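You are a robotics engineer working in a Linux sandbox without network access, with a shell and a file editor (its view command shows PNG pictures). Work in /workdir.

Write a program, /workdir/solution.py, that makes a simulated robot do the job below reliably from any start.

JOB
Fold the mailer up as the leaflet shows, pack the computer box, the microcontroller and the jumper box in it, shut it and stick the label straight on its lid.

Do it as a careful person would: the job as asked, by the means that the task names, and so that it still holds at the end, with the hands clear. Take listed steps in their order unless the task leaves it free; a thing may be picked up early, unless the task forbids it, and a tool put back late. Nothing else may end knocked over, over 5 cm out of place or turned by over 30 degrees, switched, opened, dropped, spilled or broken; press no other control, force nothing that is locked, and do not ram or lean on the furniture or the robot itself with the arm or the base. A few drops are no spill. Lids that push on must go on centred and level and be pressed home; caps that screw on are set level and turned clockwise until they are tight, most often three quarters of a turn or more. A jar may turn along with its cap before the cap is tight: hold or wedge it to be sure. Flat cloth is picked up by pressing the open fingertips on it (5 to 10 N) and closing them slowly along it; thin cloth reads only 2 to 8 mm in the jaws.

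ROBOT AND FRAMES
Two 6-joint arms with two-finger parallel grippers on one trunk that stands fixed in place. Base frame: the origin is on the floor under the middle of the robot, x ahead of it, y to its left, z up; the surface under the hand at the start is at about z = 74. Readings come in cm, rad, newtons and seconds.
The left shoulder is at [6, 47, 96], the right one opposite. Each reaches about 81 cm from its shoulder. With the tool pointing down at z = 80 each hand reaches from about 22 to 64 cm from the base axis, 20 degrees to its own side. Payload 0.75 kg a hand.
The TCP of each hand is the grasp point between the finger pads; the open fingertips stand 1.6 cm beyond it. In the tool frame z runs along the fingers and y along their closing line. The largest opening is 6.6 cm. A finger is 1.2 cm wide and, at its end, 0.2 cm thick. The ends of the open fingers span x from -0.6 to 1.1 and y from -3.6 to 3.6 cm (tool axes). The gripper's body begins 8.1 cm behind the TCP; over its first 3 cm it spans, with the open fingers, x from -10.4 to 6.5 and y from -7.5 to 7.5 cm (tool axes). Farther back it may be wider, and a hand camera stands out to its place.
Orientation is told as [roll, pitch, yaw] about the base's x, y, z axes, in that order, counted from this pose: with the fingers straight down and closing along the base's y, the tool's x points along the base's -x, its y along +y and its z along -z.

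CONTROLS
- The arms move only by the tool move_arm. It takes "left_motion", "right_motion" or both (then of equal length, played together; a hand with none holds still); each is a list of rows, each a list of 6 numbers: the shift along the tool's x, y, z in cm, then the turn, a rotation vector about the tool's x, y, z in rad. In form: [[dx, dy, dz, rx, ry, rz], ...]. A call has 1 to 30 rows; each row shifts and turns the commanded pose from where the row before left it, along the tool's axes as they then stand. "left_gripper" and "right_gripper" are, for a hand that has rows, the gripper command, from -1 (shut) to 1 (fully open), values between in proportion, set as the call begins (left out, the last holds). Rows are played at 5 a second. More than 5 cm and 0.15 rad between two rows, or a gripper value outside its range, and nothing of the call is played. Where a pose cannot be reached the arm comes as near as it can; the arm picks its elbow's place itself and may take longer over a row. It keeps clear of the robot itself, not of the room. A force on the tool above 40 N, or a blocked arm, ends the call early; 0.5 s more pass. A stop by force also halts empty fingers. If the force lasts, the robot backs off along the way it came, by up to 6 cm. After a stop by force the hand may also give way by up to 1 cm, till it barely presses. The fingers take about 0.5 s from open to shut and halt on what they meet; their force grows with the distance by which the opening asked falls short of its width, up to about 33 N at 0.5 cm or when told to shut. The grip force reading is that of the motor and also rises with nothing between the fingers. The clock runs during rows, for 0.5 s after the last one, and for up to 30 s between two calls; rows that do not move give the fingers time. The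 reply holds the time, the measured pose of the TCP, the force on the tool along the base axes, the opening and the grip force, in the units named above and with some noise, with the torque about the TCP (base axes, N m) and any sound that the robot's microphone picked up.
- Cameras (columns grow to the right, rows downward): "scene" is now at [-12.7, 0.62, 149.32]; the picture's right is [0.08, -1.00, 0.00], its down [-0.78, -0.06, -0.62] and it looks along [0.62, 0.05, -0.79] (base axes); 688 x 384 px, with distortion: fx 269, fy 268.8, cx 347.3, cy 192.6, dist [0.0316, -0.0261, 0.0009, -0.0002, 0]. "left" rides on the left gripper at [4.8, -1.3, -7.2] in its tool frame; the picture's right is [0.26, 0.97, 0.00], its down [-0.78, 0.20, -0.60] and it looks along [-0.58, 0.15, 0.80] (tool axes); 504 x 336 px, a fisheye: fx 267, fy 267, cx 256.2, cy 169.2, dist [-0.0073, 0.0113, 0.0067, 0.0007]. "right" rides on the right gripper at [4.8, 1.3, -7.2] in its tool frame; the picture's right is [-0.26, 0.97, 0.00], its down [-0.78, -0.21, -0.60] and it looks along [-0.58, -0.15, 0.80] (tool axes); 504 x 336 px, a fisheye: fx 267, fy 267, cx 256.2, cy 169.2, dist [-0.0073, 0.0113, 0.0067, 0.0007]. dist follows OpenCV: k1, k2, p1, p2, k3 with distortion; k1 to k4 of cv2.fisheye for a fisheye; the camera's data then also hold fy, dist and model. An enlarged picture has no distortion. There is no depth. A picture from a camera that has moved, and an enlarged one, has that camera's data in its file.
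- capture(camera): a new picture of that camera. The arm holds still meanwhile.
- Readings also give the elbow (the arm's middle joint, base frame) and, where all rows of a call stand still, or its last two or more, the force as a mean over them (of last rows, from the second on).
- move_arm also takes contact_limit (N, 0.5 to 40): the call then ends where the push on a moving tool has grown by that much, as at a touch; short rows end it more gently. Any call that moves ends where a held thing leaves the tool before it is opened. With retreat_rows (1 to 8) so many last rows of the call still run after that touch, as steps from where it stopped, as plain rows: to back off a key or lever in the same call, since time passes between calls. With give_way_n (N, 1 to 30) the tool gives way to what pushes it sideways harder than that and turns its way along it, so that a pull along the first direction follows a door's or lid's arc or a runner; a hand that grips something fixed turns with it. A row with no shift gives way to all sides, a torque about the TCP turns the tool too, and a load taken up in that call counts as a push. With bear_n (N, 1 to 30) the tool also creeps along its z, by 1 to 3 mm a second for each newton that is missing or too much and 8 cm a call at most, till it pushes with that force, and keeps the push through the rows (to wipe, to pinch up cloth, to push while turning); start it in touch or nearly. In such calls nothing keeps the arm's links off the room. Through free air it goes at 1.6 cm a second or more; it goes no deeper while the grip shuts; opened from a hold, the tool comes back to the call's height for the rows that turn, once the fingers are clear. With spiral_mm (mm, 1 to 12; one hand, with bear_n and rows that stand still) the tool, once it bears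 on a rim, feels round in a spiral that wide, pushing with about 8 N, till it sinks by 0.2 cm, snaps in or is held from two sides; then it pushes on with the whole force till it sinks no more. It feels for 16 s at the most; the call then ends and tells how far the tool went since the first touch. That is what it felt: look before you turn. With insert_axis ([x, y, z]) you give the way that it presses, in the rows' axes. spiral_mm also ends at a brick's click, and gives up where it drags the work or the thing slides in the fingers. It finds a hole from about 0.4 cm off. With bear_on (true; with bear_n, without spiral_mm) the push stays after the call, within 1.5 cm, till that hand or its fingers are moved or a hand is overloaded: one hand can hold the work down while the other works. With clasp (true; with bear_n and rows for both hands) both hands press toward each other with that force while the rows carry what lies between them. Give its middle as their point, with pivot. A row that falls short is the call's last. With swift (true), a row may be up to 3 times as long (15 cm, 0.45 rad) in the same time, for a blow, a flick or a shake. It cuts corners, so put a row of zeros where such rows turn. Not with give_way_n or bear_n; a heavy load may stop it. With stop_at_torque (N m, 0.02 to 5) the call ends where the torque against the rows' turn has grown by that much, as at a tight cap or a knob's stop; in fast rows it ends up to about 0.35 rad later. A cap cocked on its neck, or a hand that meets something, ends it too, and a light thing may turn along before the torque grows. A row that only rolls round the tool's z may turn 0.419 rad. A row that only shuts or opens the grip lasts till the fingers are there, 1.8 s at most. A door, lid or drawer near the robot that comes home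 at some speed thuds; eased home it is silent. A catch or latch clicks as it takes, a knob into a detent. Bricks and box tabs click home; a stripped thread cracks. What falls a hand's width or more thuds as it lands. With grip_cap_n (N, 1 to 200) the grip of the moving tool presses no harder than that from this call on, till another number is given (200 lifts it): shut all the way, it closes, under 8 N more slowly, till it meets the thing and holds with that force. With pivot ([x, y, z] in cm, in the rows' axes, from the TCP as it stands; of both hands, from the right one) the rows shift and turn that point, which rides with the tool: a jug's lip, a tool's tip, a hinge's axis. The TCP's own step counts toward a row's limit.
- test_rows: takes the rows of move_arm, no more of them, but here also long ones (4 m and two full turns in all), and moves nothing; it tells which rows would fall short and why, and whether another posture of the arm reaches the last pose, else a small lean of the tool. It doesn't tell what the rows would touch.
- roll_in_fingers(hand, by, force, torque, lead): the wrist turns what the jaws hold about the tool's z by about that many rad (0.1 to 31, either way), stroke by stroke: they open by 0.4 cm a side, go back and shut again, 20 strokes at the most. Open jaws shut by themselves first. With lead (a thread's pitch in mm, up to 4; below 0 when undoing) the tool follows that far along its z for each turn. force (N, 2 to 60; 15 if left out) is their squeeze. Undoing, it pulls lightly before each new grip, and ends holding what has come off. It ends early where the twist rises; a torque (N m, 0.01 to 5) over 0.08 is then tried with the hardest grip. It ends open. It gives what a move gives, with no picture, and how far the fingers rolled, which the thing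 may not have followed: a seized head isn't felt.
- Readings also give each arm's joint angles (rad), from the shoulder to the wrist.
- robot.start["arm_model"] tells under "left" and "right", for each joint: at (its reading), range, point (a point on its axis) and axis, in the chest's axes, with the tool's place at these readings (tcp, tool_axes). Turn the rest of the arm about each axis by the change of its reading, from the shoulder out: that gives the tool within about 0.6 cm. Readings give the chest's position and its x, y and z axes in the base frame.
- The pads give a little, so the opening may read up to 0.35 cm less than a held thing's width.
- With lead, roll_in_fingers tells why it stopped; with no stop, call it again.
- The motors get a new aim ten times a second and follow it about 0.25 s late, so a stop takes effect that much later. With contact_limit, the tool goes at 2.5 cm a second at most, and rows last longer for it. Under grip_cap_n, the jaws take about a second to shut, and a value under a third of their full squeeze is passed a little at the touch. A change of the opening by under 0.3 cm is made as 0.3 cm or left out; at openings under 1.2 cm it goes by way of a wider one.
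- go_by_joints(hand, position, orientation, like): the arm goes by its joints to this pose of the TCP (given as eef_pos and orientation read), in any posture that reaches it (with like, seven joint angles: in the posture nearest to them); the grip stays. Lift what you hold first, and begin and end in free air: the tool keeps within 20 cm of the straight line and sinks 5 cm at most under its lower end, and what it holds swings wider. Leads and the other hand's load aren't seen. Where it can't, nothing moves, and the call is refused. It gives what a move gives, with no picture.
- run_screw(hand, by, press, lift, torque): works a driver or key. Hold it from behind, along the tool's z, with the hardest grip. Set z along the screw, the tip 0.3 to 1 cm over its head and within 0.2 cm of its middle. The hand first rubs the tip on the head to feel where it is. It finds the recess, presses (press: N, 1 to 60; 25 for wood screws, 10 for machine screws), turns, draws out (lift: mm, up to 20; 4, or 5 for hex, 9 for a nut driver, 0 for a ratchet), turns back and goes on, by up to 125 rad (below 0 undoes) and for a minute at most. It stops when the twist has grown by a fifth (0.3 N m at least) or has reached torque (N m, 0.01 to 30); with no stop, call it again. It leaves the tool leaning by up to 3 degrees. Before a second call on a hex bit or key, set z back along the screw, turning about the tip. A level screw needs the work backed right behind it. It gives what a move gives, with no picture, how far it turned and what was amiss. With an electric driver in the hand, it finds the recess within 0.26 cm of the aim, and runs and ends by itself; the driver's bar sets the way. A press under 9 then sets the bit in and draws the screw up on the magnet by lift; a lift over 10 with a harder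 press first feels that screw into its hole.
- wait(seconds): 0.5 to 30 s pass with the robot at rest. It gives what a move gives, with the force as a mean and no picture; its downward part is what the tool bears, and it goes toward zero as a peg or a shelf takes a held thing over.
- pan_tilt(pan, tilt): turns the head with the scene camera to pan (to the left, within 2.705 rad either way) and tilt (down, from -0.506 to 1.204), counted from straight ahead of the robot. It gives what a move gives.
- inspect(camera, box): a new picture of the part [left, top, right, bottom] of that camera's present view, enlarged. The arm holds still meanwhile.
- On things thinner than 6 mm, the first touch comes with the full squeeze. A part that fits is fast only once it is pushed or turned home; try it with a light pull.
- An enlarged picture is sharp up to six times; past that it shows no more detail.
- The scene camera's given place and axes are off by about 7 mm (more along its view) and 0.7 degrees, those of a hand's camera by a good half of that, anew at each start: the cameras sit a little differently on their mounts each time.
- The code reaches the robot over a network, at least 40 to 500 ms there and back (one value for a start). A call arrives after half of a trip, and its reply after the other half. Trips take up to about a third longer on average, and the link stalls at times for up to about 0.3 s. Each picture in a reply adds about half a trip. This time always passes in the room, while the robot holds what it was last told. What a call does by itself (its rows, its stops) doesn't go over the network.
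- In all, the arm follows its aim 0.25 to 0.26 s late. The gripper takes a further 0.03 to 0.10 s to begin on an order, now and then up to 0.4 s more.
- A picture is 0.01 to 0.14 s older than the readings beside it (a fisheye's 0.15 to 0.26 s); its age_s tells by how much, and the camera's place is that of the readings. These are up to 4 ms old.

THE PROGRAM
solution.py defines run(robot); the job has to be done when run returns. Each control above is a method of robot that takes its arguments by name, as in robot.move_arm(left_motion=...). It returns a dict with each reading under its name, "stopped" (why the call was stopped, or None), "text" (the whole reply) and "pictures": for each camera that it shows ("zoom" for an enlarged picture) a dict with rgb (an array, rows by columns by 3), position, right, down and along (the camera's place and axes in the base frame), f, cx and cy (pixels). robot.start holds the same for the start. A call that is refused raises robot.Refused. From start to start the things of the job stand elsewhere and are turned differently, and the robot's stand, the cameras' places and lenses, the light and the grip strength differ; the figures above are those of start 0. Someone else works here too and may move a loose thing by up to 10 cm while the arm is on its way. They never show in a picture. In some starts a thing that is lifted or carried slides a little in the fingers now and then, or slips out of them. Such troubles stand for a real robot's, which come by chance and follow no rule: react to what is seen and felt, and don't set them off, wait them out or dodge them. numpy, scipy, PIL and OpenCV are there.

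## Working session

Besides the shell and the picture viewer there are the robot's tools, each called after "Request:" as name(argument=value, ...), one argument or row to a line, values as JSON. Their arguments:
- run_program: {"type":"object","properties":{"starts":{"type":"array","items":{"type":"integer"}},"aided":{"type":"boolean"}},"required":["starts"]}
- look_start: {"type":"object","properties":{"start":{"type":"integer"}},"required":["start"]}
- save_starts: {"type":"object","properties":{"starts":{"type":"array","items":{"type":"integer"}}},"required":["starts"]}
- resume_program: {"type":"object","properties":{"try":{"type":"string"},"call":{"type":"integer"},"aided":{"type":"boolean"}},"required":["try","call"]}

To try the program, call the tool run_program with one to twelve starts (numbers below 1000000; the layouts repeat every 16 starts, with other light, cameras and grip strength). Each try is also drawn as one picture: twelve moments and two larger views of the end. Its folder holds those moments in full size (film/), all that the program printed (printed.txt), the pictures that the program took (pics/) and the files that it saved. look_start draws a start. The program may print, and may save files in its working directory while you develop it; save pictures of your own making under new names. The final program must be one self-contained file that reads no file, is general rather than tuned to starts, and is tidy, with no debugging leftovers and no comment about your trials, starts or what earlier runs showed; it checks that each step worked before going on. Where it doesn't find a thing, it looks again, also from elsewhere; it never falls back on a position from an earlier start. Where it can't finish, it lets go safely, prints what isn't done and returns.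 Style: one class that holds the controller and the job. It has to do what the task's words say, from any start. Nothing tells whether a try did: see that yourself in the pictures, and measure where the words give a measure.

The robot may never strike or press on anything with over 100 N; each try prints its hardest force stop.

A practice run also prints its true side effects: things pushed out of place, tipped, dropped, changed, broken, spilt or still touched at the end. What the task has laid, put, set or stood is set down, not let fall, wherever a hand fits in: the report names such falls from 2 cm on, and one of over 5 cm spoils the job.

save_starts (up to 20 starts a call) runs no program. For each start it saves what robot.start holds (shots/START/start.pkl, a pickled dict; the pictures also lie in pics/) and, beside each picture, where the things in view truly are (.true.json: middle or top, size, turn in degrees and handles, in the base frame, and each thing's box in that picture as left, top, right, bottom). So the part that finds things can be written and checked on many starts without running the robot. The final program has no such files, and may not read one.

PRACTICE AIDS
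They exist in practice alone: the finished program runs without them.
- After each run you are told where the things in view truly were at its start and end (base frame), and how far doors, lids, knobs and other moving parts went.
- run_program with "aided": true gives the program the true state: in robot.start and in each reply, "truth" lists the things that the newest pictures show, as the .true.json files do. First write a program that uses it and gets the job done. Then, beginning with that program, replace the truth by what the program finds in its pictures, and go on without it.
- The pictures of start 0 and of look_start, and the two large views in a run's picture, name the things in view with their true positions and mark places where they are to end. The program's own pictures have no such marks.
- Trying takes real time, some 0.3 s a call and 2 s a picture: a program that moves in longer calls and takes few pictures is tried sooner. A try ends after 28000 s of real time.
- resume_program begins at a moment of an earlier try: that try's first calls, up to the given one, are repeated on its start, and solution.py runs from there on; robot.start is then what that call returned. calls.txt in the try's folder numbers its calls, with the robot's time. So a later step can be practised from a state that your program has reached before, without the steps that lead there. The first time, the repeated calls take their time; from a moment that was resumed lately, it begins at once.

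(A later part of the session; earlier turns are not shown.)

Request:
run_program(
  starts=[19,26,29,30,23,18,24,20,22,31,16,27],
  aided=true,
)

```text
start 19: the program ran to its end; ended at 851 s after 405 calls; force stops 0; side effects: none; picture: runs/080_start19/film.png
truly, at the start (base frame, cm): mailer middle [34.5, -0.3, 74.1], turned -94.0 degrees; computer box middle [49.2, 21.6, 74.8], turned -86.0 degrees; mailer inside top [34.9, -0.3, 74.3], turned -94.0 degrees; microcontroller middle [29.3, -25.9, 74.8], turned 1.0 degrees; jumper box middle [62.8, 24.2, 74.8], turned -38.0 degrees; label middle [47.9, -23.3, 81.6], turned -80.0 degrees; mailer right inner wall middle [33.1, -19.1, 74.1], turned to 0.0 degrees (shut 90.0, open 0.0); mailer right wall top middle [33.4, -15.7, 74.1], turned to 0.0 degrees (shut 90.0, open 0.0); mailer right outer wall middle [33.6, -12.2, 74.1], turned to -0.0 degrees (shut 90.0, open 0.0); mailer right back ear middle [42.3, -11.9, 74.1], turned to 0.0 degrees (shut 90.0, open 0.0); label feeder middle [53.9, -22.2, 77.7], turned -80.0 degrees; mailer right front ear middle [25.0, -10.6, 74.1], turned to -0.0 degrees (shut 90.0, open 0.0); mailer right lid wing middle [51.2, -11.6, 74.1], turned to 0.0 degrees (shut 90.0, open 0.0); mailer left outer wall middle [35.4, 11.7, 74.1], turned to -0.0 degrees (shut 90.0, open 0.0); mailer left wall top middle [35.7, 15.2, 74.1], turned to 0.0 degrees (shut 90.0, open 0.0); mailer left front ear middle [26.7, 11.4, 74.1], turned to -0.0 degrees (shut 90.0, open 0.0)
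truly, at the end (base frame, cm): mailer middle [34.4, 4.9, 74.1], turned -96.0 degrees; computer box middle [51.3, 22.1, 74.8], turned -86.0 degrees; mailer inside top [34.8, 4.9, 74.3], turned -96.0 degrees; microcontroller middle [29.3, -25.9, 74.8], turned 1.0 degrees; jumper box middle [62.8, 24.2, 74.8], turned -38.0 degrees; label middle [47.9, -23.3, 81.6], turned -80.0 degrees; white frame sheet middle [38.5, 37.0, 75.4], turned -92.0 degrees; mailer left lid wing middle [41.4, 14.2, 86.0], turned to 1.0 degrees (shut 90.0, open 0.0); red thumb nut middle [42.5, -42.8, 79.3], turned -90.0 degrees; sheet rest middle [44.0, 37.0, 74.6], turned -90.0 degrees; mailer left wall top middle [35.3, 13.4, 80.4], turned to 92.2 degrees (shut 90.0, open 0.0); mailer right lid wing middle [39.5, -5.7, 86.0], turned to -8.3 degrees (shut 90.0, open 0.0); brass thumb nut middle [33.5, 49.2, 75.4], turned 90.0 degrees; mailer left front ear middle [32.2, 13.7, 77.2], turned to 89.5 degrees (shut 90.0, open 0.0); mailer left outer wall middle [35.4, 13.7, 77.3], turned to 89.6 degrees (shut 90.0, open 0.0); mailer left inner wall middle [35.3, 13.0, 77.3], turned to 87.1 degrees (shut 90.0, open 0.0)
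truly, parts that move: mailer right inner wall turns from 90 (shut) to 0 (open) degrees: 0 at the start, -0.4 to 110.2 on the way, 97.2 at the end; mailer right wall top turns from 90 (shut) to 0 (open) degrees: 0 at the start, -0.6 to 99.5 on the way, 82.1 at the end; mailer right outer wall turns from 90 (shut) to 0 (open) degrees: -0 at the start, -2.4 to 90.5 on the way, 89.6 at the end; mailer right back ear turns from 90 (shut) to 0 (open) degrees: 0 at the start, -18.4 to 149.5 on the way, 89.5 at the end; mailer right front ear turns from 90 (shut) to 0 (open) degrees: -0 at the start, -25.5 to 162.6 on the way, 89.8 at the end; mailer right lid wing turns from 90 (shut) to 0 (open) degrees: 0 at the start, -12.5 to 0.1 on the way, -8.3 at the end; mailer left outer wall turns from 90 (shut) to 0 (open) degrees: -0 at the start, -0.1 to 90.4 on the way, 89.6 at the end; mailer left wall top turns from 90 (shut) to 0 (open) degrees: 0 at the start, -0.3 to 100.3 on the way, 92.2 at the end

start 26: the program ran to its end; ended at 822 s after 388 calls; force stops 0; side effects: none; picture: runs/080_start26/film.png
truly, at the start (base frame, cm): mailer middle [27.0, 6.2, 74.1], turned -110.0 degrees; computer box middle [59.7, 32.0, 74.8], turned -79.0 degrees; mailer inside top [27.4, 6.1, 74.3], turned -110.0 degrees; microcontroller middle [28.3, -19.5, 74.8], turned -22.0 degrees; jumper box middle [58.5, 8.5, 74.8], turned 130.0 degrees; label middle [43.7, -17.4, 81.6], turned -85.0 degrees; label feeder middle [49.8, -16.9, 77.7], turned -85.0 degrees; mailer right lid wing middle [39.9, -9.2, 74.1], turned to 0.0 degrees (shut 90.0, open 0.0); mailer right back ear middle [31.3, -7.1, 74.1], turned to 0.0 degrees (shut 90.0, open 0.0);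 brown spacer sheet middle [44.5, 42.0, 75.4], turned -91.0 degrees; mailer lid middle [43.3, 0.2, 74.1], turned to -0.0 degrees (shut 90.0, open 0.0); sheet rest middle [39.0, 42.0, 74.6], turned -90.0 degrees; mailer left inner wall middle [33.5, 24.0, 74.1], turned to 0.0 degrees (shut 90.0, open 0.0); mailer tuck flap middle [51.1, -2.7, 74.1], turned to -0.0 degrees (shut 90.0, open 0.0); white frame sheet middle [33.5, 42.0, 75.4], turned -92.0 degrees; scorched cell middle [47.0, -30.1, 75.9], turned -90.0 degrees
truly, at the end (base frame, cm): mailer middle [34.7, 9.1, 74.1], turned -96.0 degrees; computer box middle [59.7, 32.0, 74.8], turned -79.0 degrees; mailer inside top [35.1, 9.1, 74.3], turned -96.0 degrees; microcontroller middle [28.3, -19.5, 74.8], turned -22.0 degrees; jumper box middle [61.0, 17.1, 74.8], turned 131.0 degrees; label middle [43.7, -17.4, 81.6], turned -85.0 degrees; white frame sheet middle [33.5, 42.0, 75.4], turned -92.0 degrees; red thumb nut middle [37.5, -37.8, 79.3], turned -90.0 degrees; mailer left lid wing middle [41.1, 18.5, 86.0], turned to 10.9 degrees (shut 90.0, open 0.0); sheet rest middle [39.0, 42.0, 74.6], turned -90.0 degrees; mailer left wall top middle [35.6, 17.6, 80.4], turned to 92.1 degrees (shut 90.0, open 0.0); brown spacer sheet middle [44.5, 42.0, 75.4], turned -91.0 degrees; mailer left front ear middle [32.5, 17.9, 77.2], turned to 89.5 degrees (shut 90.0, open 0.0); mailer left outer wall middle [35.6, 17.9, 77.3], turned to 89.6 degrees (shut 90.0, open 0.0); mailer left inner wall middle [35.6, 17.2, 77.3], turned to 87.2 degrees (shut 90.0, open 0.0); scorched cell middle [47.0, -30.1, 75.9], turned -90.0 degrees
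truly, parts that move: mailer right lid wing turns from 90 (shut) to 0 (open) degrees: 0 at the start, -6.8 to 0.1 on the way, -1.1 at the end; mailer right back ear turns from 90 (shut) to 0 (open) degrees: 0 at the start, -15.9 to 147.3 on the way, 89.5 at the end; mailer lid turns from 90 (shut) to 0 (open) degrees: -0 at the start, -1.3 to 1.4 on the way, -0.5 at the end; mailer left inner wall turns from 90 (shut) to 0 (open) degrees: 0 at the start, 0 to 109.7 on the way, 87.2 at the end; mailer tuck flap turns from 90 (shut) to 0 (open) degrees: -0 at the start, -0 to -0 on the way, -0 at the end; mailer left wall top turns from 90 (shut) to 0 (open) degrees: 0 at the start, -0.1 to 99.6 on the way, 92.1 at the end; mailer left outer wall turns from 90 (shut) to 0 (open) degrees: -0 at the start, -0 to 90.9 on the way, 89.6 at the end; mailer left front ear turns from 90 (shut) to 0 (open) degrees: -0 at the start, -26.9 to 154 on the way, 89.5 at the end

start 29: the program ran to its end; ended at 781 s after 364 calls; force stops 0; side effects: none; picture: runs/080_start29/film.png
truly, at the start (base frame, cm): mailer middle [34.6, 10.3, 74.1], turned -112.0 degrees; computer box middle [51.8, 25.7, 74.8], turned -92.0 degrees; mailer inside top [34.9, 10.1, 74.3], turned -112.0 degrees; microcontroller middle [38.6, -13.5, 74.8], turned 17.0 degrees; jumper box middle [60.6, 31.6, 74.8], turned -67.0 degrees; label middle [48.6, -16.9, 81.6], turned -90.0 degrees; mailer right inner wall middle [27.4, -7.3, 74.1], turned to 0.0 degrees (shut 90.0, open 0.0); mailer right wall top middle [28.7, -4.1, 74.1], turned to 0.0 degrees (shut 90.0, open 0.0); mailer right back ear middle [38.4, -3.2, 74.1], turned to 0.0 degrees (shut 90.0, open 0.0);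 mailer right outer wall middle [30.0, -0.9, 74.1], turned to -0.0 degrees (shut 90.0, open 0.0); mailer right lid wing middle [46.9, -5.6, 74.1], turned to 0.0 degrees (shut 90.0, open 0.0); mailer left inner wall middle [41.7, 27.8, 74.1], turned to 0.0 degrees (shut 90.0, open 0.0); mailer left wall top middle [40.4, 24.6, 74.1], turned to 0.0 degrees (shut 90.0, open 0.0); mailer right front ear middle [22.4, 3.4, 74.1], turned to -0.0 degrees (shut 90.0, open 0.0); mailer left outer wall middle [39.1, 21.4, 74.1], turned to -0.0 degrees (shut 90.0, open 0.0); mailer back wall middle [42.7, 6.9, 74.1], turned to -0.0 degrees (shut 90.0, open 0.0)
truly, at the end (base frame, cm): mailer middle [34.7, 11.3, 74.1], turned -90.0 degrees; computer box middle [51.8, 25.7, 74.8], turned -92.0 degrees; mailer inside top [35.1, 11.3, 74.3], turned -90.0 degrees; microcontroller middle [42.0, -15.6, 74.8], turned 85.0 degrees; jumper box middle [60.6, 31.6, 74.8], turned -67.0 degrees; label middle [48.6, -16.9, 81.6], turned -90.0 degrees; mailer left lid wing middle [40.3, 21.2, 86.0], turned to 6.8 degrees (shut 90.0, open 0.0); white frame sheet middle [38.5, 42.0, 75.4], turned -92.0 degrees; mailer left wall top middle [34.7, 19.8, 80.4], turned to 92.1 degrees (shut 90.0, open 0.0); red thumb nut middle [42.5, -37.8, 79.3], turned -90.0 degrees; mailer left outer wall middle [34.7, 20.1, 77.3], turned to 89.6 degrees (shut 90.0, open 0.0); mailer left front ear middle [31.6, 19.8, 77.2], turned to 89.5 degrees (shut 90.0, open 0.0); mailer left inner wall middle [34.7, 19.4, 77.3], turned to 87.2 degrees (shut 90.0, open 0.0); sheet rest middle [44.0, 42.0, 74.6], turned -90.0 degrees; mailer left back ear middle [37.9, 19.7, 77.2], turned to 89.5 degrees (shut 90.0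, open 0.0); brass thumb nut middle [33.5, 54.2, 75.4], turned 90.0 degrees
truly, parts that move: mailer right inner wall turns from 90 (shut) to 0 (open) degrees: 0 at the start, -0.1 to 110.5 on the way, 90.8 at the end; mailer right wall top turns from 90 (shut) to 0 (open) degrees: 0 at the start, -0.3 to 100.2 on the way, 88.8 at the end; mailer right back ear turns from 90 (shut) to 0 (open) degrees: 0 at the start, -21.3 to 149.4 on the way, 89.5 at the end; mailer right outer wall turns from 90 (shut) to 0 (open) degrees: -0 at the start, -0.1 to 90.6 on the way, 89.7 at the end; mailer right lid wing turns from 90 (shut) to 0 (open) degrees: 0 at the start, -15.3 to 0.1 on the way, -15.1 at the end; mailer left inner wall turns from 90 (shut) to 0 (open) degrees: 0 at the start, 0 to 109.9 on the way, 87.2 at the end; mailer left wall top turns from 90 (shut) to 0 (open) degrees: 0 at the start, -0.1 to 99.8 on the way, 92.1 at the end; mailer right front ear turns from 90 (shut) to 0 (open) degrees: -0 at the start, -23.1 to 163.1 on the way, 89.7 at the end

start 30: the program ran to its end; ended at 739 s after 369 calls; force stops 0; side effects: none; picture: runs/080_start30/film.png
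truly, at the start (base frame, cm): mailer middle [29.8, 13.1, 74.1], turned -86.0 degrees; computer box middle [43.2, 32.3, 74.8], turned -84.0 degrees; mailer inside top [30.2, 13.1, 74.3], turned -86.0 degrees; microcontroller middle [25.3, -14.7, 74.8], turned 156.0 degrees; jumper box middle [59.2, 36.2, 74.8], turned 134.0 degrees; label middle [41.2, -11.2, 81.6], turned -90.0 degrees; mailer right inner wall middle [31.1, -5.8, 74.1], turned to 0.0 degrees (shut 90.0, open 0.0); mailer right wall top middle [30.9, -2.4, 74.1], turned to 0.0 degrees (shut 90.0, open 0.0); mailer right outer wall middle [30.7, 1.1, 74.1], turned to -0.0 degrees (shut 90.0, open 0.0); label feeder middle [47.3, -11.2, 77.7], turned -90.0 degrees; mailer right back ear middle [39.2, 2.7, 74.1], turned to 0.0 degrees (shut 90.0, open 0.0); mailer left inner wall middle [28.6, 32.0, 74.1], turned to 0.0 degrees (shut 90.0, open 0.0); mailer left wall top middle [28.8, 28.5, 74.1], turned to 0.0 degrees (shut 90.0, open 0.0); mailer left back ear middle [37.7, 24.7, 74.1], turned to 0.0 degrees (shut 90.0, open 0.0); mailer left outer wall middle [29.0, 25.1, 74.1], turned to -0.0 degrees (shut 90.0, open 0.0); mailer right front ear middle [22.0, 1.5, 74.1], turned to -0.0 degrees (shut 90.0, open 0.0)
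truly, at the end (base frame, cm): mailer middle [33.4, 13.1, 74.1], turned -92.0 degrees; computer box middle [49.9, 33.1, 74.8], turned -5.0 degrees; mailer inside top [33.8, 13.1, 74.3], turned -92.0 degrees; microcontroller middle [25.3, -14.7, 74.8], turned 156.0 degrees; jumper box middle [59.7, 34.4, 74.8], turned 85.0 degrees; label middle [41.2, -11.2, 81.6], turned -90.0 degrees; mailer left lid wing middle [39.4, 22.9, 86.0], turned to 1.8 degrees (shut 90.0, open 0.0); red thumb nut middle [37.5, -32.8, 79.3], turned -90.0 degrees; mailer left wall top middle [33.6, 21.6, 80.4], turned to 92.0 degrees (shut 90.0, open 0.0); white frame sheet middle [33.5, 47.0, 75.4], turned -92.0 degrees; mailer left outer wall middle [33.6, 21.9, 77.3], turned to 89.6 degrees (shut 90.0, open 0.0); battery case lid middle [37.5, -39.0, 79.7], turned -90.0 degrees; mailer left front ear middle [30.5, 21.7, 77.2], turned to 89.5 degrees (shut 90.0, open 0.0); mailer left inner wall middle [33.6, 21.2, 77.3], turned to 87.4 degrees (shut 90.0, open 0.0); mailer left back ear middle [36.8, 21.5, 77.2], turned to 89.5 degrees (shut 90.0, open 0.0); scorched cell middle [47.0, -25.0, 75.9], turned -90.0 degrees
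truly, parts that move: mailer right inner wall turns from 90 (shut) to 0 (open) degrees: 0 at the start, -0.1 to 110.1 on the way, 86.5 at the end; mailer right wall top turns from 90 (shut) to 0 (open) degrees: 0 at the start, -0.2 to 100.1 on the way, 92.8 at the end; mailer right outer wall turns from 90 (shut) to 0 (open) degrees: -0 at the start, -0.2 to 90.6 on the way, 89.6 at the end; mailer right back ear turns from 90 (shut) to 0 (open) degrees: 0 at the start, -17.9 to 161.2 on the way, 89.6 at the end; mailer left inner wall turns from 90 (shut) to 0 (open) degrees: 0 at the start, 0 to 110 on the way, 87.4 at the end; mailer left wall top turns from 90 (shut) to 0 (open) degrees: 0 at the start, -0.3 to 98.4 on the way, 92 at the end; mailer left back ear turns from 90 (shut) to 0 (open) degrees: 0 at the start, -29.4 to 142.9 on the way, 89.5 at the end; mailer left outer wall turns from 90 (shut) to 0 (open) degrees: -0 at the start, -0 to 90.6 on the way, 89.6 at the end

start 23: the program ran to its end; ended at 759 s after 392 calls; force stops 0; side effects: none; picture: runs/080_start23/film.png
truly, at the start (base frame, cm): mailer middle [30.6, 3.9, 74.1], turned -78.0 degrees; computer box middle [43.1, 26.5, 74.8], turned -76.0 degrees; mailer inside top [31.0, 4.0, 74.3], turned -78.0 degrees; microcontroller middle [32.8, -21.9, 74.8], turned 1.0 degrees; jumper box middle [54.9, 25.4, 74.8], turned -138.0 degrees; label middle [39.8, -16.7, 81.6], turned -95.0 degrees; mailer left lid wing middle [45.6, 17.3, 74.1], turned to 0.0 degrees (shut 90.0, open 0.0); mailer left back ear middle [36.8, 16.4, 74.1], turned to 0.0 degrees (shut 90.0, open 0.0); brown spacer sheet middle [44.5, 42.0, 75.4], turned -91.0 degrees; sheet rest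 middle [39.0, 42.0, 74.6], turned -90.0 degrees; white frame sheet middle [33.5, 42.0, 75.4], turned -92.0 degrees; mailer left inner wall middle [26.7, 22.4, 74.1], turned to 0.0 degrees (shut 90.0, open 0.0); mailer left wall top middle [27.4, 19.0, 74.1], turned to 0.0 degrees (shut 90.0, open 0.0); mailer left outer wall middle [28.1, 15.6, 74.1], turned to -0.0 degrees (shut 90.0, open 0.0); mailer lid middle [47.7, 7.5, 74.1], turned to -0.0 degrees (shut 90.0, open 0.0); mailer right front ear middle [24.5, -8.7, 74.1], turned to -0.0 degrees (shut 90.0, open 0.0)
truly, at the end (base frame, cm): mailer middle [34.9, 10.9, 74.1], turned -94.0 degrees; computer box middle [51.0, 28.6, 74.8], turned -75.0 degrees; mailer inside top [35.3, 10.9, 74.3], turned -94.0 degrees; microcontroller middle [32.8, -21.9, 74.8], turned 1.0 degrees; jumper box middle [59.1, 31.4, 74.8], turned 84.0 degrees; label middle [39.8, -16.7, 81.6], turned -95.0 degrees; mailer left lid wing middle [40.9, 20.4, 86.0], turned to 14.9 degrees (shut 90.0, open 0.0); white frame sheet middle [33.5, 42.0, 75.4], turned -92.0 degrees; red thumb nut middle [37.5, -37.8, 79.3], turned -90.0 degrees; mailer left wall top middle [35.6, 19.4, 80.5], turned to 88.1 degrees (shut 90.0, open 0.0); sheet rest middle [39.0, 42.0, 74.6], turned -90.0 degrees; label feeder middle [45.9, -17.2, 77.7], turned -95.0 degrees; mailer left front ear middle [32.4, 19.6, 77.2], turned to 89.5 degrees (shut 90.0, open 0.0); mailer left outer wall middle [35.6, 19.7, 77.3], turned to 89.6 degrees (shut 90.0, open 0.0); brown spacer sheet middle [44.5, 42.0, 75.4], turned -91.0 degrees; mailer left inner wall middle [35.5, 19.0, 77.4], turned to 91.2 degrees (shut 90.0, open 0.0)
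truly, parts that move: mailer left lid wing turns from 90 (shut) to 0 (open) degrees: 0 at the start, 0 to 36.5 on the way, 14.9 at the end; mailer left back ear turns from 90 (shut) to 0 (open) degrees: 0 at the start, -28 to 146.1 on the way, 89.5 at the end; mailer left inner wall turns from 90 (shut) to 0 (open) degrees: 0 at the start, -0.1 to 110.7 on the way, 91.2 at the end; mailer left wall top turns from 90 (shut) to 0 (open) degrees: 0 at the start, -0.2 to 98.2 on the way, 88.1 at the end; mailer left outer wall turns from 90 (shut) to 0 (open) degrees: -0 at the start, -0 to 90.7 on the way, 89.6 at the end; mailer lid turns from 90 (shut) to 0 (open) degrees: -0 at the start, -1.5 to 1.3 on the way, -0.5 at the end; mailer right front ear turns from 90 (shut) to 0 (open) degrees: -0 at the start, -20.6 to 161.5 on the way, 89.7 at the end; mailer right outer wall turns from 90 (shut) to 0 (open) degrees: -0 at the start, -0.1 to 90.6 on the way, 89.6 at the end

start 18: the program ran to its end; ended at 750 s after 385 calls; force stops 0; side effects: none; picture: runs/080_start18/film.png
truly, at the start (base frame, cm): mailer middle [32.1, 2.5, 74.1], turned -82.0 degrees; computer box middle [44.6, 26.9, 74.8], turned -83.0 degrees; mailer inside top [32.5, 2.5, 74.3], turned -82.0 degrees; microcontroller middle [23.3, -20.9, 74.8], turned 33.0 degrees; jumper box middle [55.4, 31.6, 74.8], turned -22.0 degrees; label middle [42.2, -17.6, 81.6], turned -82.0 degrees; mailer right wall top middle [34.2, -12.9, 74.1], turned to 0.0 degrees (shut 90.0, open 0.0); mailer right inner wall middle [34.6, -16.3, 74.1], turned to 0.0 degrees (shut 90.0, open 0.0); mailer right outer wall middle [33.7, -9.4, 74.1], turned to -0.0 degrees (shut 90.0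, open 0.0); mailer right front ear middle [25.0, -9.6, 74.1], turned to -0.0 degrees (shut 90.0, open 0.0); label feeder middle [48.2, -16.8, 77.7], turned -82.0 degrees; mailer right back ear middle [42.2, -7.3, 74.1], turned to 0.0 degrees (shut 90.0, open 0.0); mailer front wall middle [23.4, 1.3, 74.1], turned to 0.0 degrees (shut 90.0, open 0.0); mailer left outer wall middle [30.5, 14.4, 74.1], turned to -0.0 degrees (shut 90.0, open 0.0); mailer left wall top middle [30.0, 17.8, 74.1], turned to 0.0 degrees (shut 90.0, open 0.0); mailer left inner wall middle [29.5, 21.2, 74.1], turned to 0.0 degrees (shut 90.0, open 0.0)
truly, at the end (base frame, cm): mailer middle [34.0, 10.4, 74.1], turned -92.0 degrees; computer box middle [51.8, 26.9, 74.8], turned -83.0 degrees; mailer inside top [34.4, 10.4, 74.3], turned -92.0 degrees; microcontroller middle [23.3, -20.9, 74.8], turned 33.0 degrees; jumper box middle [59.4, 31.5, 74.8], turned -96.0 degrees; label middle [42.2, -17.6, 81.6], turned -82.0 degrees; mailer left lid wing middle [39.9, 20.2, 86.0], turned to 8.0 degrees (shut 90.0, open 0.0); red thumb nut middle [37.5, -37.8, 79.3], turned -90.0 degrees; white frame sheet middle [33.5, 42.0, 75.4], turned -92.0 degrees; mailer left wall top middle [34.4, 18.9, 80.4], turned to 92.0 degrees (shut 90.0, open 0.0); sheet rest middle [39.0, 42.0, 74.6], turned -90.0 degrees; mailer left outer wall middle [34.4, 19.3, 77.3], turned to 89.6 degrees (shut 90.0, open 0.0); mailer left front ear middle [31.2, 19.0, 77.2], turned to 89.5 degrees (shut 90.0, open 0.0); brown spacer sheet middle [44.5, 42.0, 75.4], turned -91.0 degrees; mailer left inner wall middle [34.4, 18.5, 77.3], turned to 87.4 degrees (shut 90.0, open 0.0); mailer left back ear middle [37.6,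 18.8, 77.2], turned to 89.5 degrees (shut 90.0, open 0.0)
truly, parts that move: mailer right wall top turns from 90 (shut) to 0 (open) degrees: 0 at the start, -0.3 to 100.2 on the way, 92.9 at the end; mailer right inner wall turns from 90 (shut) to 0 (open) degrees: 0 at the start, -0.2 to 110.7 on the way, 86.5 at the end; mailer right outer wall turns from 90 (shut) to 0 (open) degrees: -0 at the start, -0.4 to 90.5 on the way, 89.6 at the end; mailer right front ear turns from 90 (shut) to 0 (open) degrees: -0 at the start, -22.2 to 150.6 on the way, 89.5 at the end; mailer right back ear turns from 90 (shut) to 0 (open) degrees: 0 at the start, -21.8 to 149.7 on the way, 89.5 at the end; mailer front wall turns from 90 (shut) to 0 (open) degrees: 0 at the start, 0 to 110.1 on the way, 89.4 at the end; mailer left outer wall turns from 90 (shut) to 0 (open) degrees: -0 at the start, -0 to 90.5 on the way, 89.6 at the end; mailer left wall top turns from 90 (shut) to 0 (open) degrees: 0 at the start, -0.2 to 98.9 on the way, 92 at the end

start 24: the program ran to its end; ended at 833 s after 431 calls; force stops 1, the hardest at 40 N; side effects: none; picture: runs/080_start24/film.png
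truly, at the start (base frame, cm): mailer middle [32.7, -8.4, 74.1], turned -82.0 degrees; computer box middle [47.9, 13.7, 74.8], turned -77.0 degrees; mailer inside top [33.1, -8.3, 74.3], turned -82.0 degrees; microcontroller middle [25.2, -29.3, 74.8], turned 91.0 degrees; jumper box middle [61.5, 22.4, 74.8], turned -94.0 degrees; label middle [41.1, -27.3, 81.6], turned -85.0 degrees; label feeder middle [47.1, -26.8, 77.7], turned -85.0 degrees; mailer right outer wall middle [34.4, -20.3, 74.1], turned to -0.0 degrees (shut 90.0, open 0.0); mailer right wall top middle [34.9, -23.7, 74.1], turned to 0.0 degrees (shut 90.0, open 0.0); mailer right back ear middle [42.8, -18.1, 74.1], turned to 0.0 degrees (shut 90.0, open 0.0); mailer right inner wall middle [35.3, -27.1, 74.1], turned to 0.0 degrees (shut 90.0, open 0.0); mailer left inner wall middle [30.1, 10.3, 74.1], turned to 0.0 degrees (shut 90.0, open 0.0); mailer left wall top middle [30.5, 6.9, 74.1], turned to 0.0 degrees (shut 90.0, open 0.0); mailer left outer wall middle [31.0, 3.5, 74.1], turned to -0.0 degrees (shut 90.0, open 0.0); mailer left back ear middle [39.7, 3.7, 74.1], turned to 0.0 degrees (shut 90.0, open 0.0); mailer right front ear middle [25.6, -20.5, 74.1], turned to -0.0 degrees (shut 90.0, open 0.0)
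truly, at the end (base frame, cm): mailer middle [34.2, 0.5, 74.1], turned -93.0 degrees; computer box middle [51.9, 16.3, 74.8], turned -77.0 degrees; mailer inside top [34.6, 0.4, 74.3], turned -93.0 degrees; microcontroller middle [25.8, -31.4, 74.8], turned -90.0 degrees; jumper box middle [61.5, 22.4, 74.8], turned -94.0 degrees; label middle [41.1, -27.3, 81.6], turned -85.0 degrees; white frame sheet middle [33.5, 32.0, 75.4], turned -92.0 degrees; sheet rest middle [39.0, 32.0, 74.6], turned -90.0 degrees; brown spacer sheet middle [44.5, 32.0, 75.4], turned -91.0 degrees; label feeder middle [47.1, -26.8, 77.7], turned -85.0 degrees; mailer right lid wing middle [39.5, -9.9, 86.0], turned to -1.1 degrees (shut 90.0, open 0.0); mailer left lid wing middle [40.1, 10.1, 86.0], turned to 10.4 degrees (shut 90.0, open 0.0); brass thumb nut middle [28.5, 44.2, 75.4], turned 90.0 degrees; red thumb nut middle [37.5, -47.8, 79.3], turned -90.0 degrees; mailer left wall top middle [34.7, 9.0, 80.4], turned to 91.8 degrees (shut 90.0, open 0.0); mailer right wall top middle [33.7, -8.0, 80.5], turned to 82.8 degrees (shut 90.0, open 0.0)
truly, parts that move: mailer right outer wall turns from 90 (shut) to 0 (open) degrees: -0 at the start, -0.2 to 90.6 on the way, 89.6 at the end; mailer right wall top turns from 90 (shut) to 0 (open) degrees: 0 at the start, -0.2 to 100.4 on the way, 82.8 at the end; mailer right back ear turns from 90 (shut) to 0 (open) degrees: 0 at the start, -22.6 to 148.5 on the way, 89.5 at the end; mailer right inner wall turns from 90 (shut) to 0 (open) degrees: 0 at the start, -0.1 to 109.7 on the way, 96.5 at the end; mailer left inner wall turns from 90 (shut) to 0 (open) degrees: 0 at the start, -0.3 to 110 on the way, 87.6 at the end; mailer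 left wall top turns from 90 (shut) to 0 (open) degrees: 0 at the start, -0.3 to 99.6 on the way, 91.8 at the end; mailer left outer wall turns from 90 (shut) to 0 (open) degrees: -0 at the start, -0 to 90.7 on the way, 89.6 at the end; mailer left back ear turns from 90 (shut) to 0 (open) degrees: 0 at the start, -27.4 to 140.5 on the way, 89.5 at the end

start 20: the program ran to its end; ended at 1009 s after 476 calls; force stops 0; side effects: none; picture: runs/080_start20/film.png
truly, at the start (base frame, cm): mailer middle [28.7, 8.8, 74.1], turned -102.0 degrees; computer box middle [45.1, 25.6, 74.8], turned -96.0 degrees; mailer inside top [29.1, 8.7, 74.3], turned -102.0 degrees; microcontroller middle [36.0, -11.7, 74.8], turned -26.0 degrees; jumper box middle [57.1, 28.2, 74.8], turned -155.0 degrees; label middle [42.7, -17.6, 81.6], turned -83.0 degrees; mailer right back ear middle [34.9, -3.7, 74.1], turned to 0.0 degrees (shut 90.0, open 0.0); mailer right outer wall middle [26.2, -2.9, 74.1], turned to -0.0 degrees (shut 90.0, open 0.0); mailer right lid wing middle [43.7, -4.6, 74.1], turned to 0.0 degrees (shut 90.0, open 0.0); mailer right wall top middle [25.5, -6.3, 74.1], turned to 0.0 degrees (shut 90.0, open 0.0); mailer right inner wall middle [24.8, -9.7, 74.1], turned to 0.0 degrees (shut 90.0, open 0.0); mailer back wall middle [37.3, 7.0, 74.1], turned to -0.0 degrees (shut 90.0, open 0.0); label feeder middle [48.7, -16.8, 77.7], turned -83.0 degrees; mailer lid middle [45.7, 5.2, 74.1], turned to -0.0 degrees (shut 90.0, open 0.0); mailer right front ear middle [17.9, -0.1, 74.1], turned to -0.0 degrees (shut 90.0, open 0.0); mailer tuck flap middle [53.8, 3.5, 74.1], turned to -0.0 degrees (shut 90.0, open 0.0)
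truly, at the end (base frame, cm): mailer middle [34.9, 10.1, 74.1], turned -94.0 degrees; computer box middle [52.2, 26.0, 74.8], turned -95.0 degrees; mailer inside top [35.3, 10.1, 74.3], turned -94.0 degrees; microcontroller middle [32.0, -21.1, 74.8], turned -24.0 degrees; jumper box middle [59.7, 26.9, 74.8], turned 84.0 degrees; label middle [42.7, -17.6, 81.6], turned -83.0 degrees; white frame sheet middle [33.5, 42.0, 75.4], turned -92.0 degrees; mailer left lid wing middle [41.2, 19.7, 86.0], turned to 5.4 degrees (shut 90.0, open 0.0); red thumb nut middle [37.5, -37.8, 79.3], turned -90.0 degrees; mailer left wall top middle [35.5, 18.6, 80.5], turned to 87.8 degrees (shut 90.0, open 0.0); sheet rest middle [39.0, 42.0, 74.6], turned -90.0 degrees; mailer left front ear middle [32.3, 18.8, 77.2], turned to 89.5 degrees (shut 90.0, open 0.0); mailer left outer wall middle [35.5, 18.9, 77.3], turned to 89.6 degrees (shut 90.0, open 0.0); brown spacer sheet middle [44.5, 42.0, 75.4], turned -91.0 degrees; scorched cell middle [47.0, -30.1, 75.9], turned -90.0 degrees; mailer left inner wall middle [35.4, 18.2, 77.4], turned to 91.6 degrees (shut 90.0, open 0.0)
truly, parts that move: mailer right back ear turns from 90 (shut) to 0 (open) degrees: 0 at the start, -22.5 to 159.2 on the way, 89.8 at the end; mailer right outer wall turns from 90 (shut) to 0 (open) degrees: -0 at the start, -0.1 to 90.6 on the way, 89.6 at the end; mailer right lid wing turns from 90 (shut) to 0 (open) degrees: 0 at the start, -20.1 to 0.1 on the way, -19.6 at the end; mailer right wall top turns from 90 (shut) to 0 (open) degrees: 0 at the start, -0.3 to 99.8 on the way, 93 at the end; mailer right inner wall turns from 90 (shut) to 0 (open) degrees: 0 at the start, -0.1 to 110.3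 on the way, 86.4 at the end; mailer back wall turns from 90 (shut) to 0 (open) degrees: -0 at the start, -0 to 107.6 on the way, 89.1 at the end; mailer lid turns from 90 (shut) to 0 (open) degrees: -0 at the start, -1.2 to 1.4 on the way, -0.5 at the end; mailer right front ear turns from 90 (shut) to 0 (open) degrees: -0 at the start, -20.8 to 168.2 on the way, 89.8 at the end

start 22: the program ran to its end; ended at 943 s after 403 calls; force stops 0; side effects: none; picture: runs/080_start22/film.png
truly, at the start (base frame, cm): mailer middle [35.8, 6.2, 74.1], turned -102.0 degrees; computer box middle [48.6, 22.6, 74.8], turned -92.0 degrees; mailer inside top [36.2, 6.1, 74.3], turned -102.0 degrees; microcontroller middle [36.8, -19.7, 74.8], turned 127.0 degrees; jumper box middle [58.8, 24.8, 74.8], turned -96.0 degrees; label middle [48.1, -22.2, 81.6], turned -84.0 degrees; mailer right wall top middle [32.5, -8.9, 74.1], turned to 0.0 degrees (shut 90.0, open 0.0); mailer right inner wall middle [31.8, -12.3, 74.1], turned to 0.0 degrees (shut 90.0, open 0.0); mailer right outer wall middle [33.2, -5.5, 74.1], turned to -0.0 degrees (shut 90.0, open 0.0); mailer right back ear middle [41.9, -6.4, 74.1], turned to 0.0 degrees (shut 90.0, open 0.0); mailer right front ear middle [25.0, -2.7, 74.1], turned to -0.0 degrees (shut 90.0, open 0.0); mailer right lid wing middle [50.8, -7.3, 74.1], turned to 0.0 degrees (shut 90.0, open 0.0); mailer back wall middle [44.4, 4.3, 74.1], turned to -0.0 degrees (shut 90.0, open 0.0); mailer front wall middle [27.2, 8.1, 74.1], turned to 0.0 degrees (shut 90.0, open 0.0); label feeder middle [54.1, -21.6, 77.7], turned -84.0 degrees; mailer left front ear middle [29.7, 18.8, 74.1], turned to -0.0 degrees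 (shut 90.0, open 0.0)
truly, at the end (base frame, cm): mailer middle [33.8, 6.3, 74.1], turned -93.0 degrees; computer box middle [53.5, 22.6, 74.8], turned -91.0 degrees; mailer inside top [34.2, 6.3, 74.3], turned -93.0 degrees; microcontroller middle [41.5, -20.7, 74.8], turned -101.0 degrees; jumper box middle [61.1, 25.2, 74.8], turned -96.0 degrees; label middle [48.1, -22.2, 81.6], turned -84.0 degrees; white frame sheet middle [38.5, 37.0, 75.4], turned -92.0 degrees; mailer left lid wing middle [40.0, 16.1, 86.0], turned to 0.9 degrees (shut 90.0, open 0.0); mailer left wall top middle [34.1, 14.8, 80.5], turned to 87.6 degrees (shut 90.0, open 0.0); sheet rest middle [44.0, 37.0, 74.6], turned -90.0 degrees; brass thumb nut middle [33.5, 49.2, 75.4], turned 90.0 degrees; red thumb nut middle [42.5, -42.8, 79.3], turned -90.0 degrees; mailer left outer wall middle [34.2, 15.2, 77.3], turned to 89.6 degrees (shut 90.0, open 0.0); mailer left front ear middle [31.0, 15.0, 77.2], turned to 89.5 degrees (shut 90.0, open 0.0); mailer left inner wall middle [34.1, 14.5, 77.4], turned to 91.7 degrees (shut 90.0, open 0.0); mailer left back ear middle [37.3, 14.7, 77.2], turned to 89.5 degrees (shut 90.0, open 0.0)
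truly, parts that move: mailer right wall top turns from 90 (shut) to 0 (open) degrees: 0 at the start, -0.2 to 99.9 on the way, 90.9 at the end; mailer right inner wall turns from 90 (shut) to 0 (open) degrees: 0 at the start, -0.1 to 110.4 on the way, 88.4 at the end; mailer right outer wall turns from 90 (shut) to 0 (open) degrees: -0 at the start, -0.1 to 90.4 on the way, 89.6 at the end; mailer right back ear turns from 90 (shut) to 0 (open) degrees: 0 at the start, -19.3 to 143.3 on the way, 89.5 at the end; mailer right front ear turns from 90 (shut) to 0 (open) degrees: -0 at the start, -23.5 to 164.5 on the way, 89.7 at the end; mailer right lid wing turns from 90 (shut) to 0 (open) degrees: 0 at the start, -6.1 to 0 on the way, -0.7 at the end; mailer back wall turns from 90 (shut) to 0 (open) degrees: -0 at the start, -0 to 108.6 on the way, 89.2 at the end; mailer front wall turns from 90 (shut) to 0 (open) degrees: 0 at the start, 0 to 110.1 on the way, 89.4 at the end

start 31: the program ran to its end; ended at 959 s after 462 calls; force stops 0; side effects: none; picture: runs/080_start31/film.png
truly, at the start (base frame, cm): mailer middle [33.6, -1.4, 74.1], turned -79.0 degrees; computer box middle [47.6, 20.9, 74.8], turned -79.0 degrees; mailer inside top [34.0, -1.3, 74.3], turned -79.0 degrees; microcontroller middle [40.0, -26.4, 74.8], turned 164.0 degrees; jumper box middle [59.1, 23.4, 74.8], turned -145.0 degrees; label middle [46.2, -22.4, 81.6], turned -81.0 degrees; mailer left back ear middle [40.1, 11.1, 74.1], turned to 0.0 degrees (shut 90.0, open 0.0); mailer left wall top middle [30.7, 13.8, 74.1], turned to 0.0 degrees (shut 90.0, open 0.0); mailer right inner wall middle [37.2, -20.0, 74.1], turned to 0.0 degrees (shut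 90.0, open 0.0); mailer left outer wall middle [31.4, 10.4, 74.1], turned to -0.0 degrees (shut 90.0, open 0.0); mailer right wall top middle [36.5, -16.6, 74.1], turned to 0.0 degrees (shut 90.0, open 0.0); mailer left inner wall middle [30.1, 17.2, 74.1], turned to 0.0 degrees (shut 90.0, open 0.0); mailer left lid wing middle [48.9, 11.8, 74.1], turned to 0.0 degrees (shut 90.0, open 0.0); mailer right outer wall middle [35.9, -13.2, 74.1], turned to -0.0 degrees (shut 90.0, open 0.0); label feeder middle [52.2, -21.4, 77.7], turned -81.0 degrees; mailer right front ear middle [27.2, -13.8, 74.1], turned to -0.0 degrees (shut 90.0, open 0.0)
truly, at the end (base frame, cm): mailer middle [34.8, 6.9, 74.1], turned -95.0 degrees; computer box middle [52.2, 21.9, 74.8], turned -79.0 degrees; mailer inside top [35.2, 6.9, 74.3], turned -95.0 degrees; microcontroller middle [40.0, -26.4, 74.8], turned 164.0 degrees; jumper box middle [60.6, 29.1, 74.8], turned -149.0 degrees; label middle [46.2, -22.4, 81.6], turned -81.0 degrees; white frame sheet middle [38.5, 37.0, 75.4], turned -92.0 degrees; mailer left lid wing middle [41.2, 16.4, 86.0], turned to 3.7 degrees (shut 90.0, open 0.0); mailer left wall top middle [35.5, 15.4, 80.5], turned to 84.9 degrees (shut 90.0, open 0.0); sheet rest middle [44.0, 37.0, 74.6], turned -90.0 degrees; red thumb nut middle [42.5, -42.8, 79.3], turned -90.0 degrees; mailer left front ear middle [32.3, 15.6, 77.2], turned to 89.5 degrees (shut 90.0, open 0.0); brass thumb nut middle [33.5, 49.2, 75.4], turned 90.0 degrees; mailer left outer wall middle [35.5, 15.7, 77.3], turned to 89.6 degrees (shut 90.0, open 0.0); mailer left inner wall middle [35.5, 15.0, 77.4], turned to 94.4 degrees (shut 90.0, open 0.0); mailer left back ear middle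 [38.7, 15.1, 77.2], turned to 89.5 degrees (shut 90.0, open 0.0)
truly, parts that move: mailer left back ear turns from 90 (shut) to 0 (open) degrees: 0 at the start, -27.3 to 140.9 on the way, 89.5 at the end; mailer left wall top turns from 90 (shut) to 0 (open) degrees: 0 at the start, -0.2 to 99.4 on the way, 84.9 at the end; mailer right inner wall turns from 90 (shut) to 0 (open) degrees: 0 at the start, 0 to 107.3 on the way, 97 at the end; mailer left outer wall turns from 90 (shut) to 0 (open) degrees: -0 at the start, -0 to 90.9 on the way, 89.6 at the end; mailer right wall top turns from 90 (shut) to 0 (open) degrees: 0 at the start, -0.3 to 98.7 on the way, 82.3 at the end; mailer left inner wall turns from 90 (shut) to 0 (open) degrees: 0 at the start, 0 to 109.2 on the way, 94.4 at the end; mailer left lid wing turns from 90 (shut) to 0 (open) degrees: 0 at the start, 0 to 16.6 on the way, 3.7 at the end; mailer right outer wall turns from 90 (shut) to 0 (open) degrees: -0 at the start, -0.6 to 90.4 on the way, 89.6 at the end

start 16: the program ran to its end; ended at 807 s after 427 calls; force stops 2, the hardest at 40 N; side effects: none; picture: runs/080_start16/film.png
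truly, at the start (base frame, cm): mailer middle [29.5, -3.5, 74.1], turned -97.0 degrees; computer box middle [44.5, 16.0, 74.8], turned -68.0 degrees; mailer inside top [29.9, -3.6, 74.3], turned -97.0 degrees; microcontroller middle [27.9, -30.6, 74.8], turned -17.0 degrees; jumper box middle [59.0, 16.8, 74.8], turned -118.0 degrees; label middle [41.1, -26.2, 81.6], turned -89.0 degrees; label feeder middle [47.2, -26.2, 77.7], turned -89.0 degrees; mailer left wall top middle [31.5, 11.9, 74.1], turned to 0.0 degrees (shut 90.0, open 0.0); mailer left outer wall middle [31.1, 8.4, 74.1], turned to -0.0 degrees (shut 90.0, open 0.0); mailer left inner wall middle [31.9, 15.3, 74.1], turned to 0.0 degrees (shut 90.0, open 0.0); mailer right back ear middle [36.7, -15.5, 74.1], turned to 0.0 degrees (shut 90.0, open 0.0); mailer left back ear middle [39.5, 6.3, 74.1], turned to 0.0 degrees (shut 90.0, open 0.0); mailer right inner wall middle [27.1, -22.3, 74.1], turned to 0.0 degrees (shut 90.0, open 0.0); mailer right lid wing middle [45.6, -15.7, 74.1], turned to 0.0 degrees (shut 90.0, open 0.0); mailer right wall top middle [27.6, -18.9, 74.1], turned to 0.0 degrees (shut 90.0, open 0.0); mailer left front ear middle [22.3, 8.5, 74.1], turned to -0.0 degrees (shut 90.0, open 0.0)
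truly, at the end (base frame, cm): mailer middle [32.8, 4.2, 74.1], turned -98.0 degrees; computer box middle [50.9, 16.4, 74.8], turned -68.0 degrees; mailer inside top [33.2, 4.1, 74.3], turned -98.0 degrees; microcontroller middle [27.9, -30.6, 74.8], turned -17.0 degrees; jumper box middle [58.8, 20.7, 74.8], turned -97.0 degrees; label middle [41.1, -26.2, 81.6], turned -89.0 degrees; white frame sheet middle [33.5, 32.0, 75.4], turned -92.0 degrees; sheet rest middle [39.0, 32.0, 74.6], turned -90.0 degrees; mailer left lid wing middle [39.4, 13.3, 86.0], turned to 10.4 degrees (shut 90.0, open 0.0); brown spacer sheet middle [44.5, 32.0, 75.4], turned -91.0 degrees; brass thumb nut middle [28.5, 44.2, 75.4], turned 90.0 degrees; label feeder middle [47.2, -26.2, 77.7], turned -89.0 degrees; mailer left wall top middle [33.9, 12.6, 80.5], turned to 88.6 degrees (shut 90.0, open 0.0); red thumb nut middle [37.5, -47.8, 79.3], turned -90.0 degrees; mailer right lid wing middle [37.7, -6.6, 86.0], turned to -12.5 degrees (shut 90.0, open 0.0); mailer left front ear middle [30.8, 13.0, 77.2], turned to 89.5 degrees (shut 90.0, open 0.0)
truly, parts that move: mailer left wall top turns from 90 (shut) to 0 (open) degrees: 0 at the start, -0.8 to 99 on the way, 88.6 at the end; mailer left outer wall turns from 90 (shut) to 0 (open) degrees: -0 at the start, -0.1 to 90.7 on the way, 89.6 at the end; mailer left inner wall turns from 90 (shut) to 0 (open) degrees: 0 at the start, 0 to 109.7 on the way, 90.8 at the end; mailer right back ear turns from 90 (shut) to 0 (open) degrees: 0 at the start, -20.9 to 150.9 on the way, 89.5 at the end; mailer left back ear turns from 90 (shut) to 0 (open) degrees: 0 at the start, -27.4 to 149.8 on the way, 89.5 at the end; mailer right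 inner wall turns from 90 (shut) to 0 (open) degrees: 0 at the start, 0 to 110 on the way, 97.6 at the end; mailer right lid wing turns from 90 (shut) to 0 (open) degrees: 0 at the start, -13.2 to 0 on the way, -12.5 at the end; mailer right wall top turns from 90 (shut) to 0 (open) degrees: 0 at the start, -0.4 to 99.5 on the way, 81.7 at the end

start 27: the program ran to its end; ended at 749 s after 388 calls; force stops 1, the hardest at 40 N; side effects: none; picture: runs/080_start27/film.png
truly, at the start (base frame, cm): mailer middle [28.1, 12.4, 74.1], turned -105.0 degrees; computer box middle [45.1, 26.2, 74.8], turned -83.0 degrees; mailer inside top [28.5, 12.3, 74.3], turned -105.0 degrees; microcontroller middle [34.7, -13.8, 74.8], turned -20.0 degrees; jumper box middle [56.6, 28.3, 74.8], turned -104.0 degrees; label middle [43.3, -18.3, 81.6], turned -84.0 degrees; brown spacer sheet middle [44.5, 42.0, 75.4], turned -91.0 degrees; mailer left inner wall middle [33.0, 30.7, 74.1], turned to 0.0 degrees (shut 90.0, open 0.0); sheet rest middle [39.0, 42.0, 74.6], turned -90.0 degrees; white frame sheet middle [33.5, 42.0, 75.4], turned -92.0 degrees; mailer left wall top middle [32.1, 27.4, 74.1], turned to 0.0 degrees (shut 90.0, open 0.0); mailer left back ear middle [39.3, 20.8, 74.1], turned to 0.0 degrees (shut 90.0, open 0.0); mailer left outer wall middle [31.2, 24.0, 74.1], turned to -0.0 degrees (shut 90.0, open 0.0); mailer right back ear middle [33.7, -0.4, 74.1], turned to 0.0 degrees (shut 90.0, open 0.0); mailer left lid wing middle [47.6, 17.6, 74.1], turned to 0.0 degrees (shut 90.0, open 0.0); mailer right lid wing middle [42.5, -1.8, 74.1], turned to 0.0 degrees (shut 90.0, open 0.0)
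truly, at the end (base frame, cm): mailer middle [33.8, 9.3, 74.1], turned -92.0 degrees; computer box middle [51.3, 27.3, 74.8], turned -82.0 degrees; mailer inside top [34.2, 9.3, 74.3], turned -92.0 degrees; microcontroller middle [34.9, -20.9, 74.8], turned -19.0 degrees; jumper box middle [59.1, 28.6, 74.8], turned -104.0 degrees; label middle [43.3, -18.3, 81.6], turned -84.0 degrees; mailer left lid wing middle [39.7, 19.1, 86.0], turned to 2.1 degrees (shut 90.0, open 0.0); white frame sheet middle [33.5, 42.0, 75.4], turned -92.0 degrees; red thumb nut middle [37.5, -37.8, 79.3], turned -90.0 degrees; sheet rest middle [39.0, 42.0, 74.6], turned -90.0 degrees; mailer left wall top middle [34.0, 17.8, 80.4], turned to 92.1 degrees (shut 90.0, open 0.0); mailer left outer wall middle [34.0, 18.1, 77.3], turned to 89.6 degrees (shut 90.0, open 0.0); brown spacer sheet middle [44.5, 42.0, 75.4], turned -91.0 degrees; mailer left front ear middle [30.8, 17.9, 77.2], turned to 89.5 degrees (shut 90.0, open 0.0); scorched cell middle [47.0, -30.1, 75.9], turned -90.0 degrees; mailer left inner wall middle [34.0, 17.4, 77.3], turned to 87.3 degrees (shut 90.0, open 0.0)
truly, parts that move: mailer left inner wall turns from 90 (shut) to 0 (open) degrees: 0 at the start, 0 to 110.1 on the way, 87.3 at the end; mailer left wall top turns from 90 (shut) to 0 (open) degrees: 0 at the start, -0.1 to 99.2 on the way, 92.1 at the end; mailer left back ear turns from 90 (shut) to 0 (open) degrees: 0 at the start, -26.8 to 144.4 on the way, 89.5 at the end; mailer left outer wall turns from 90 (shut) to 0 (open) degrees: -0 at the start, -0 to 90.4 on the way, 89.6 at the end; mailer right back ear turns from 90 (shut) to 0 (open) degrees: 0 at the start, -22.5 to 151.5 on the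 way, 89.5 at the end; mailer left lid wing turns from 90 (shut) to 0 (open) degrees: 0 at the start, 0 to 14.7 on the way, 2.1 at the end; mailer right lid wing turns from 90 (shut) to 0 (open) degrees: 0 at the start, -13.2 to 0.1 on the way, -11.7 at the end; mailer left front ear turns from 90 (shut) to 0 (open) degrees: -0 at the start, -26.9 to 156 on the way, 89.5 at the end
```

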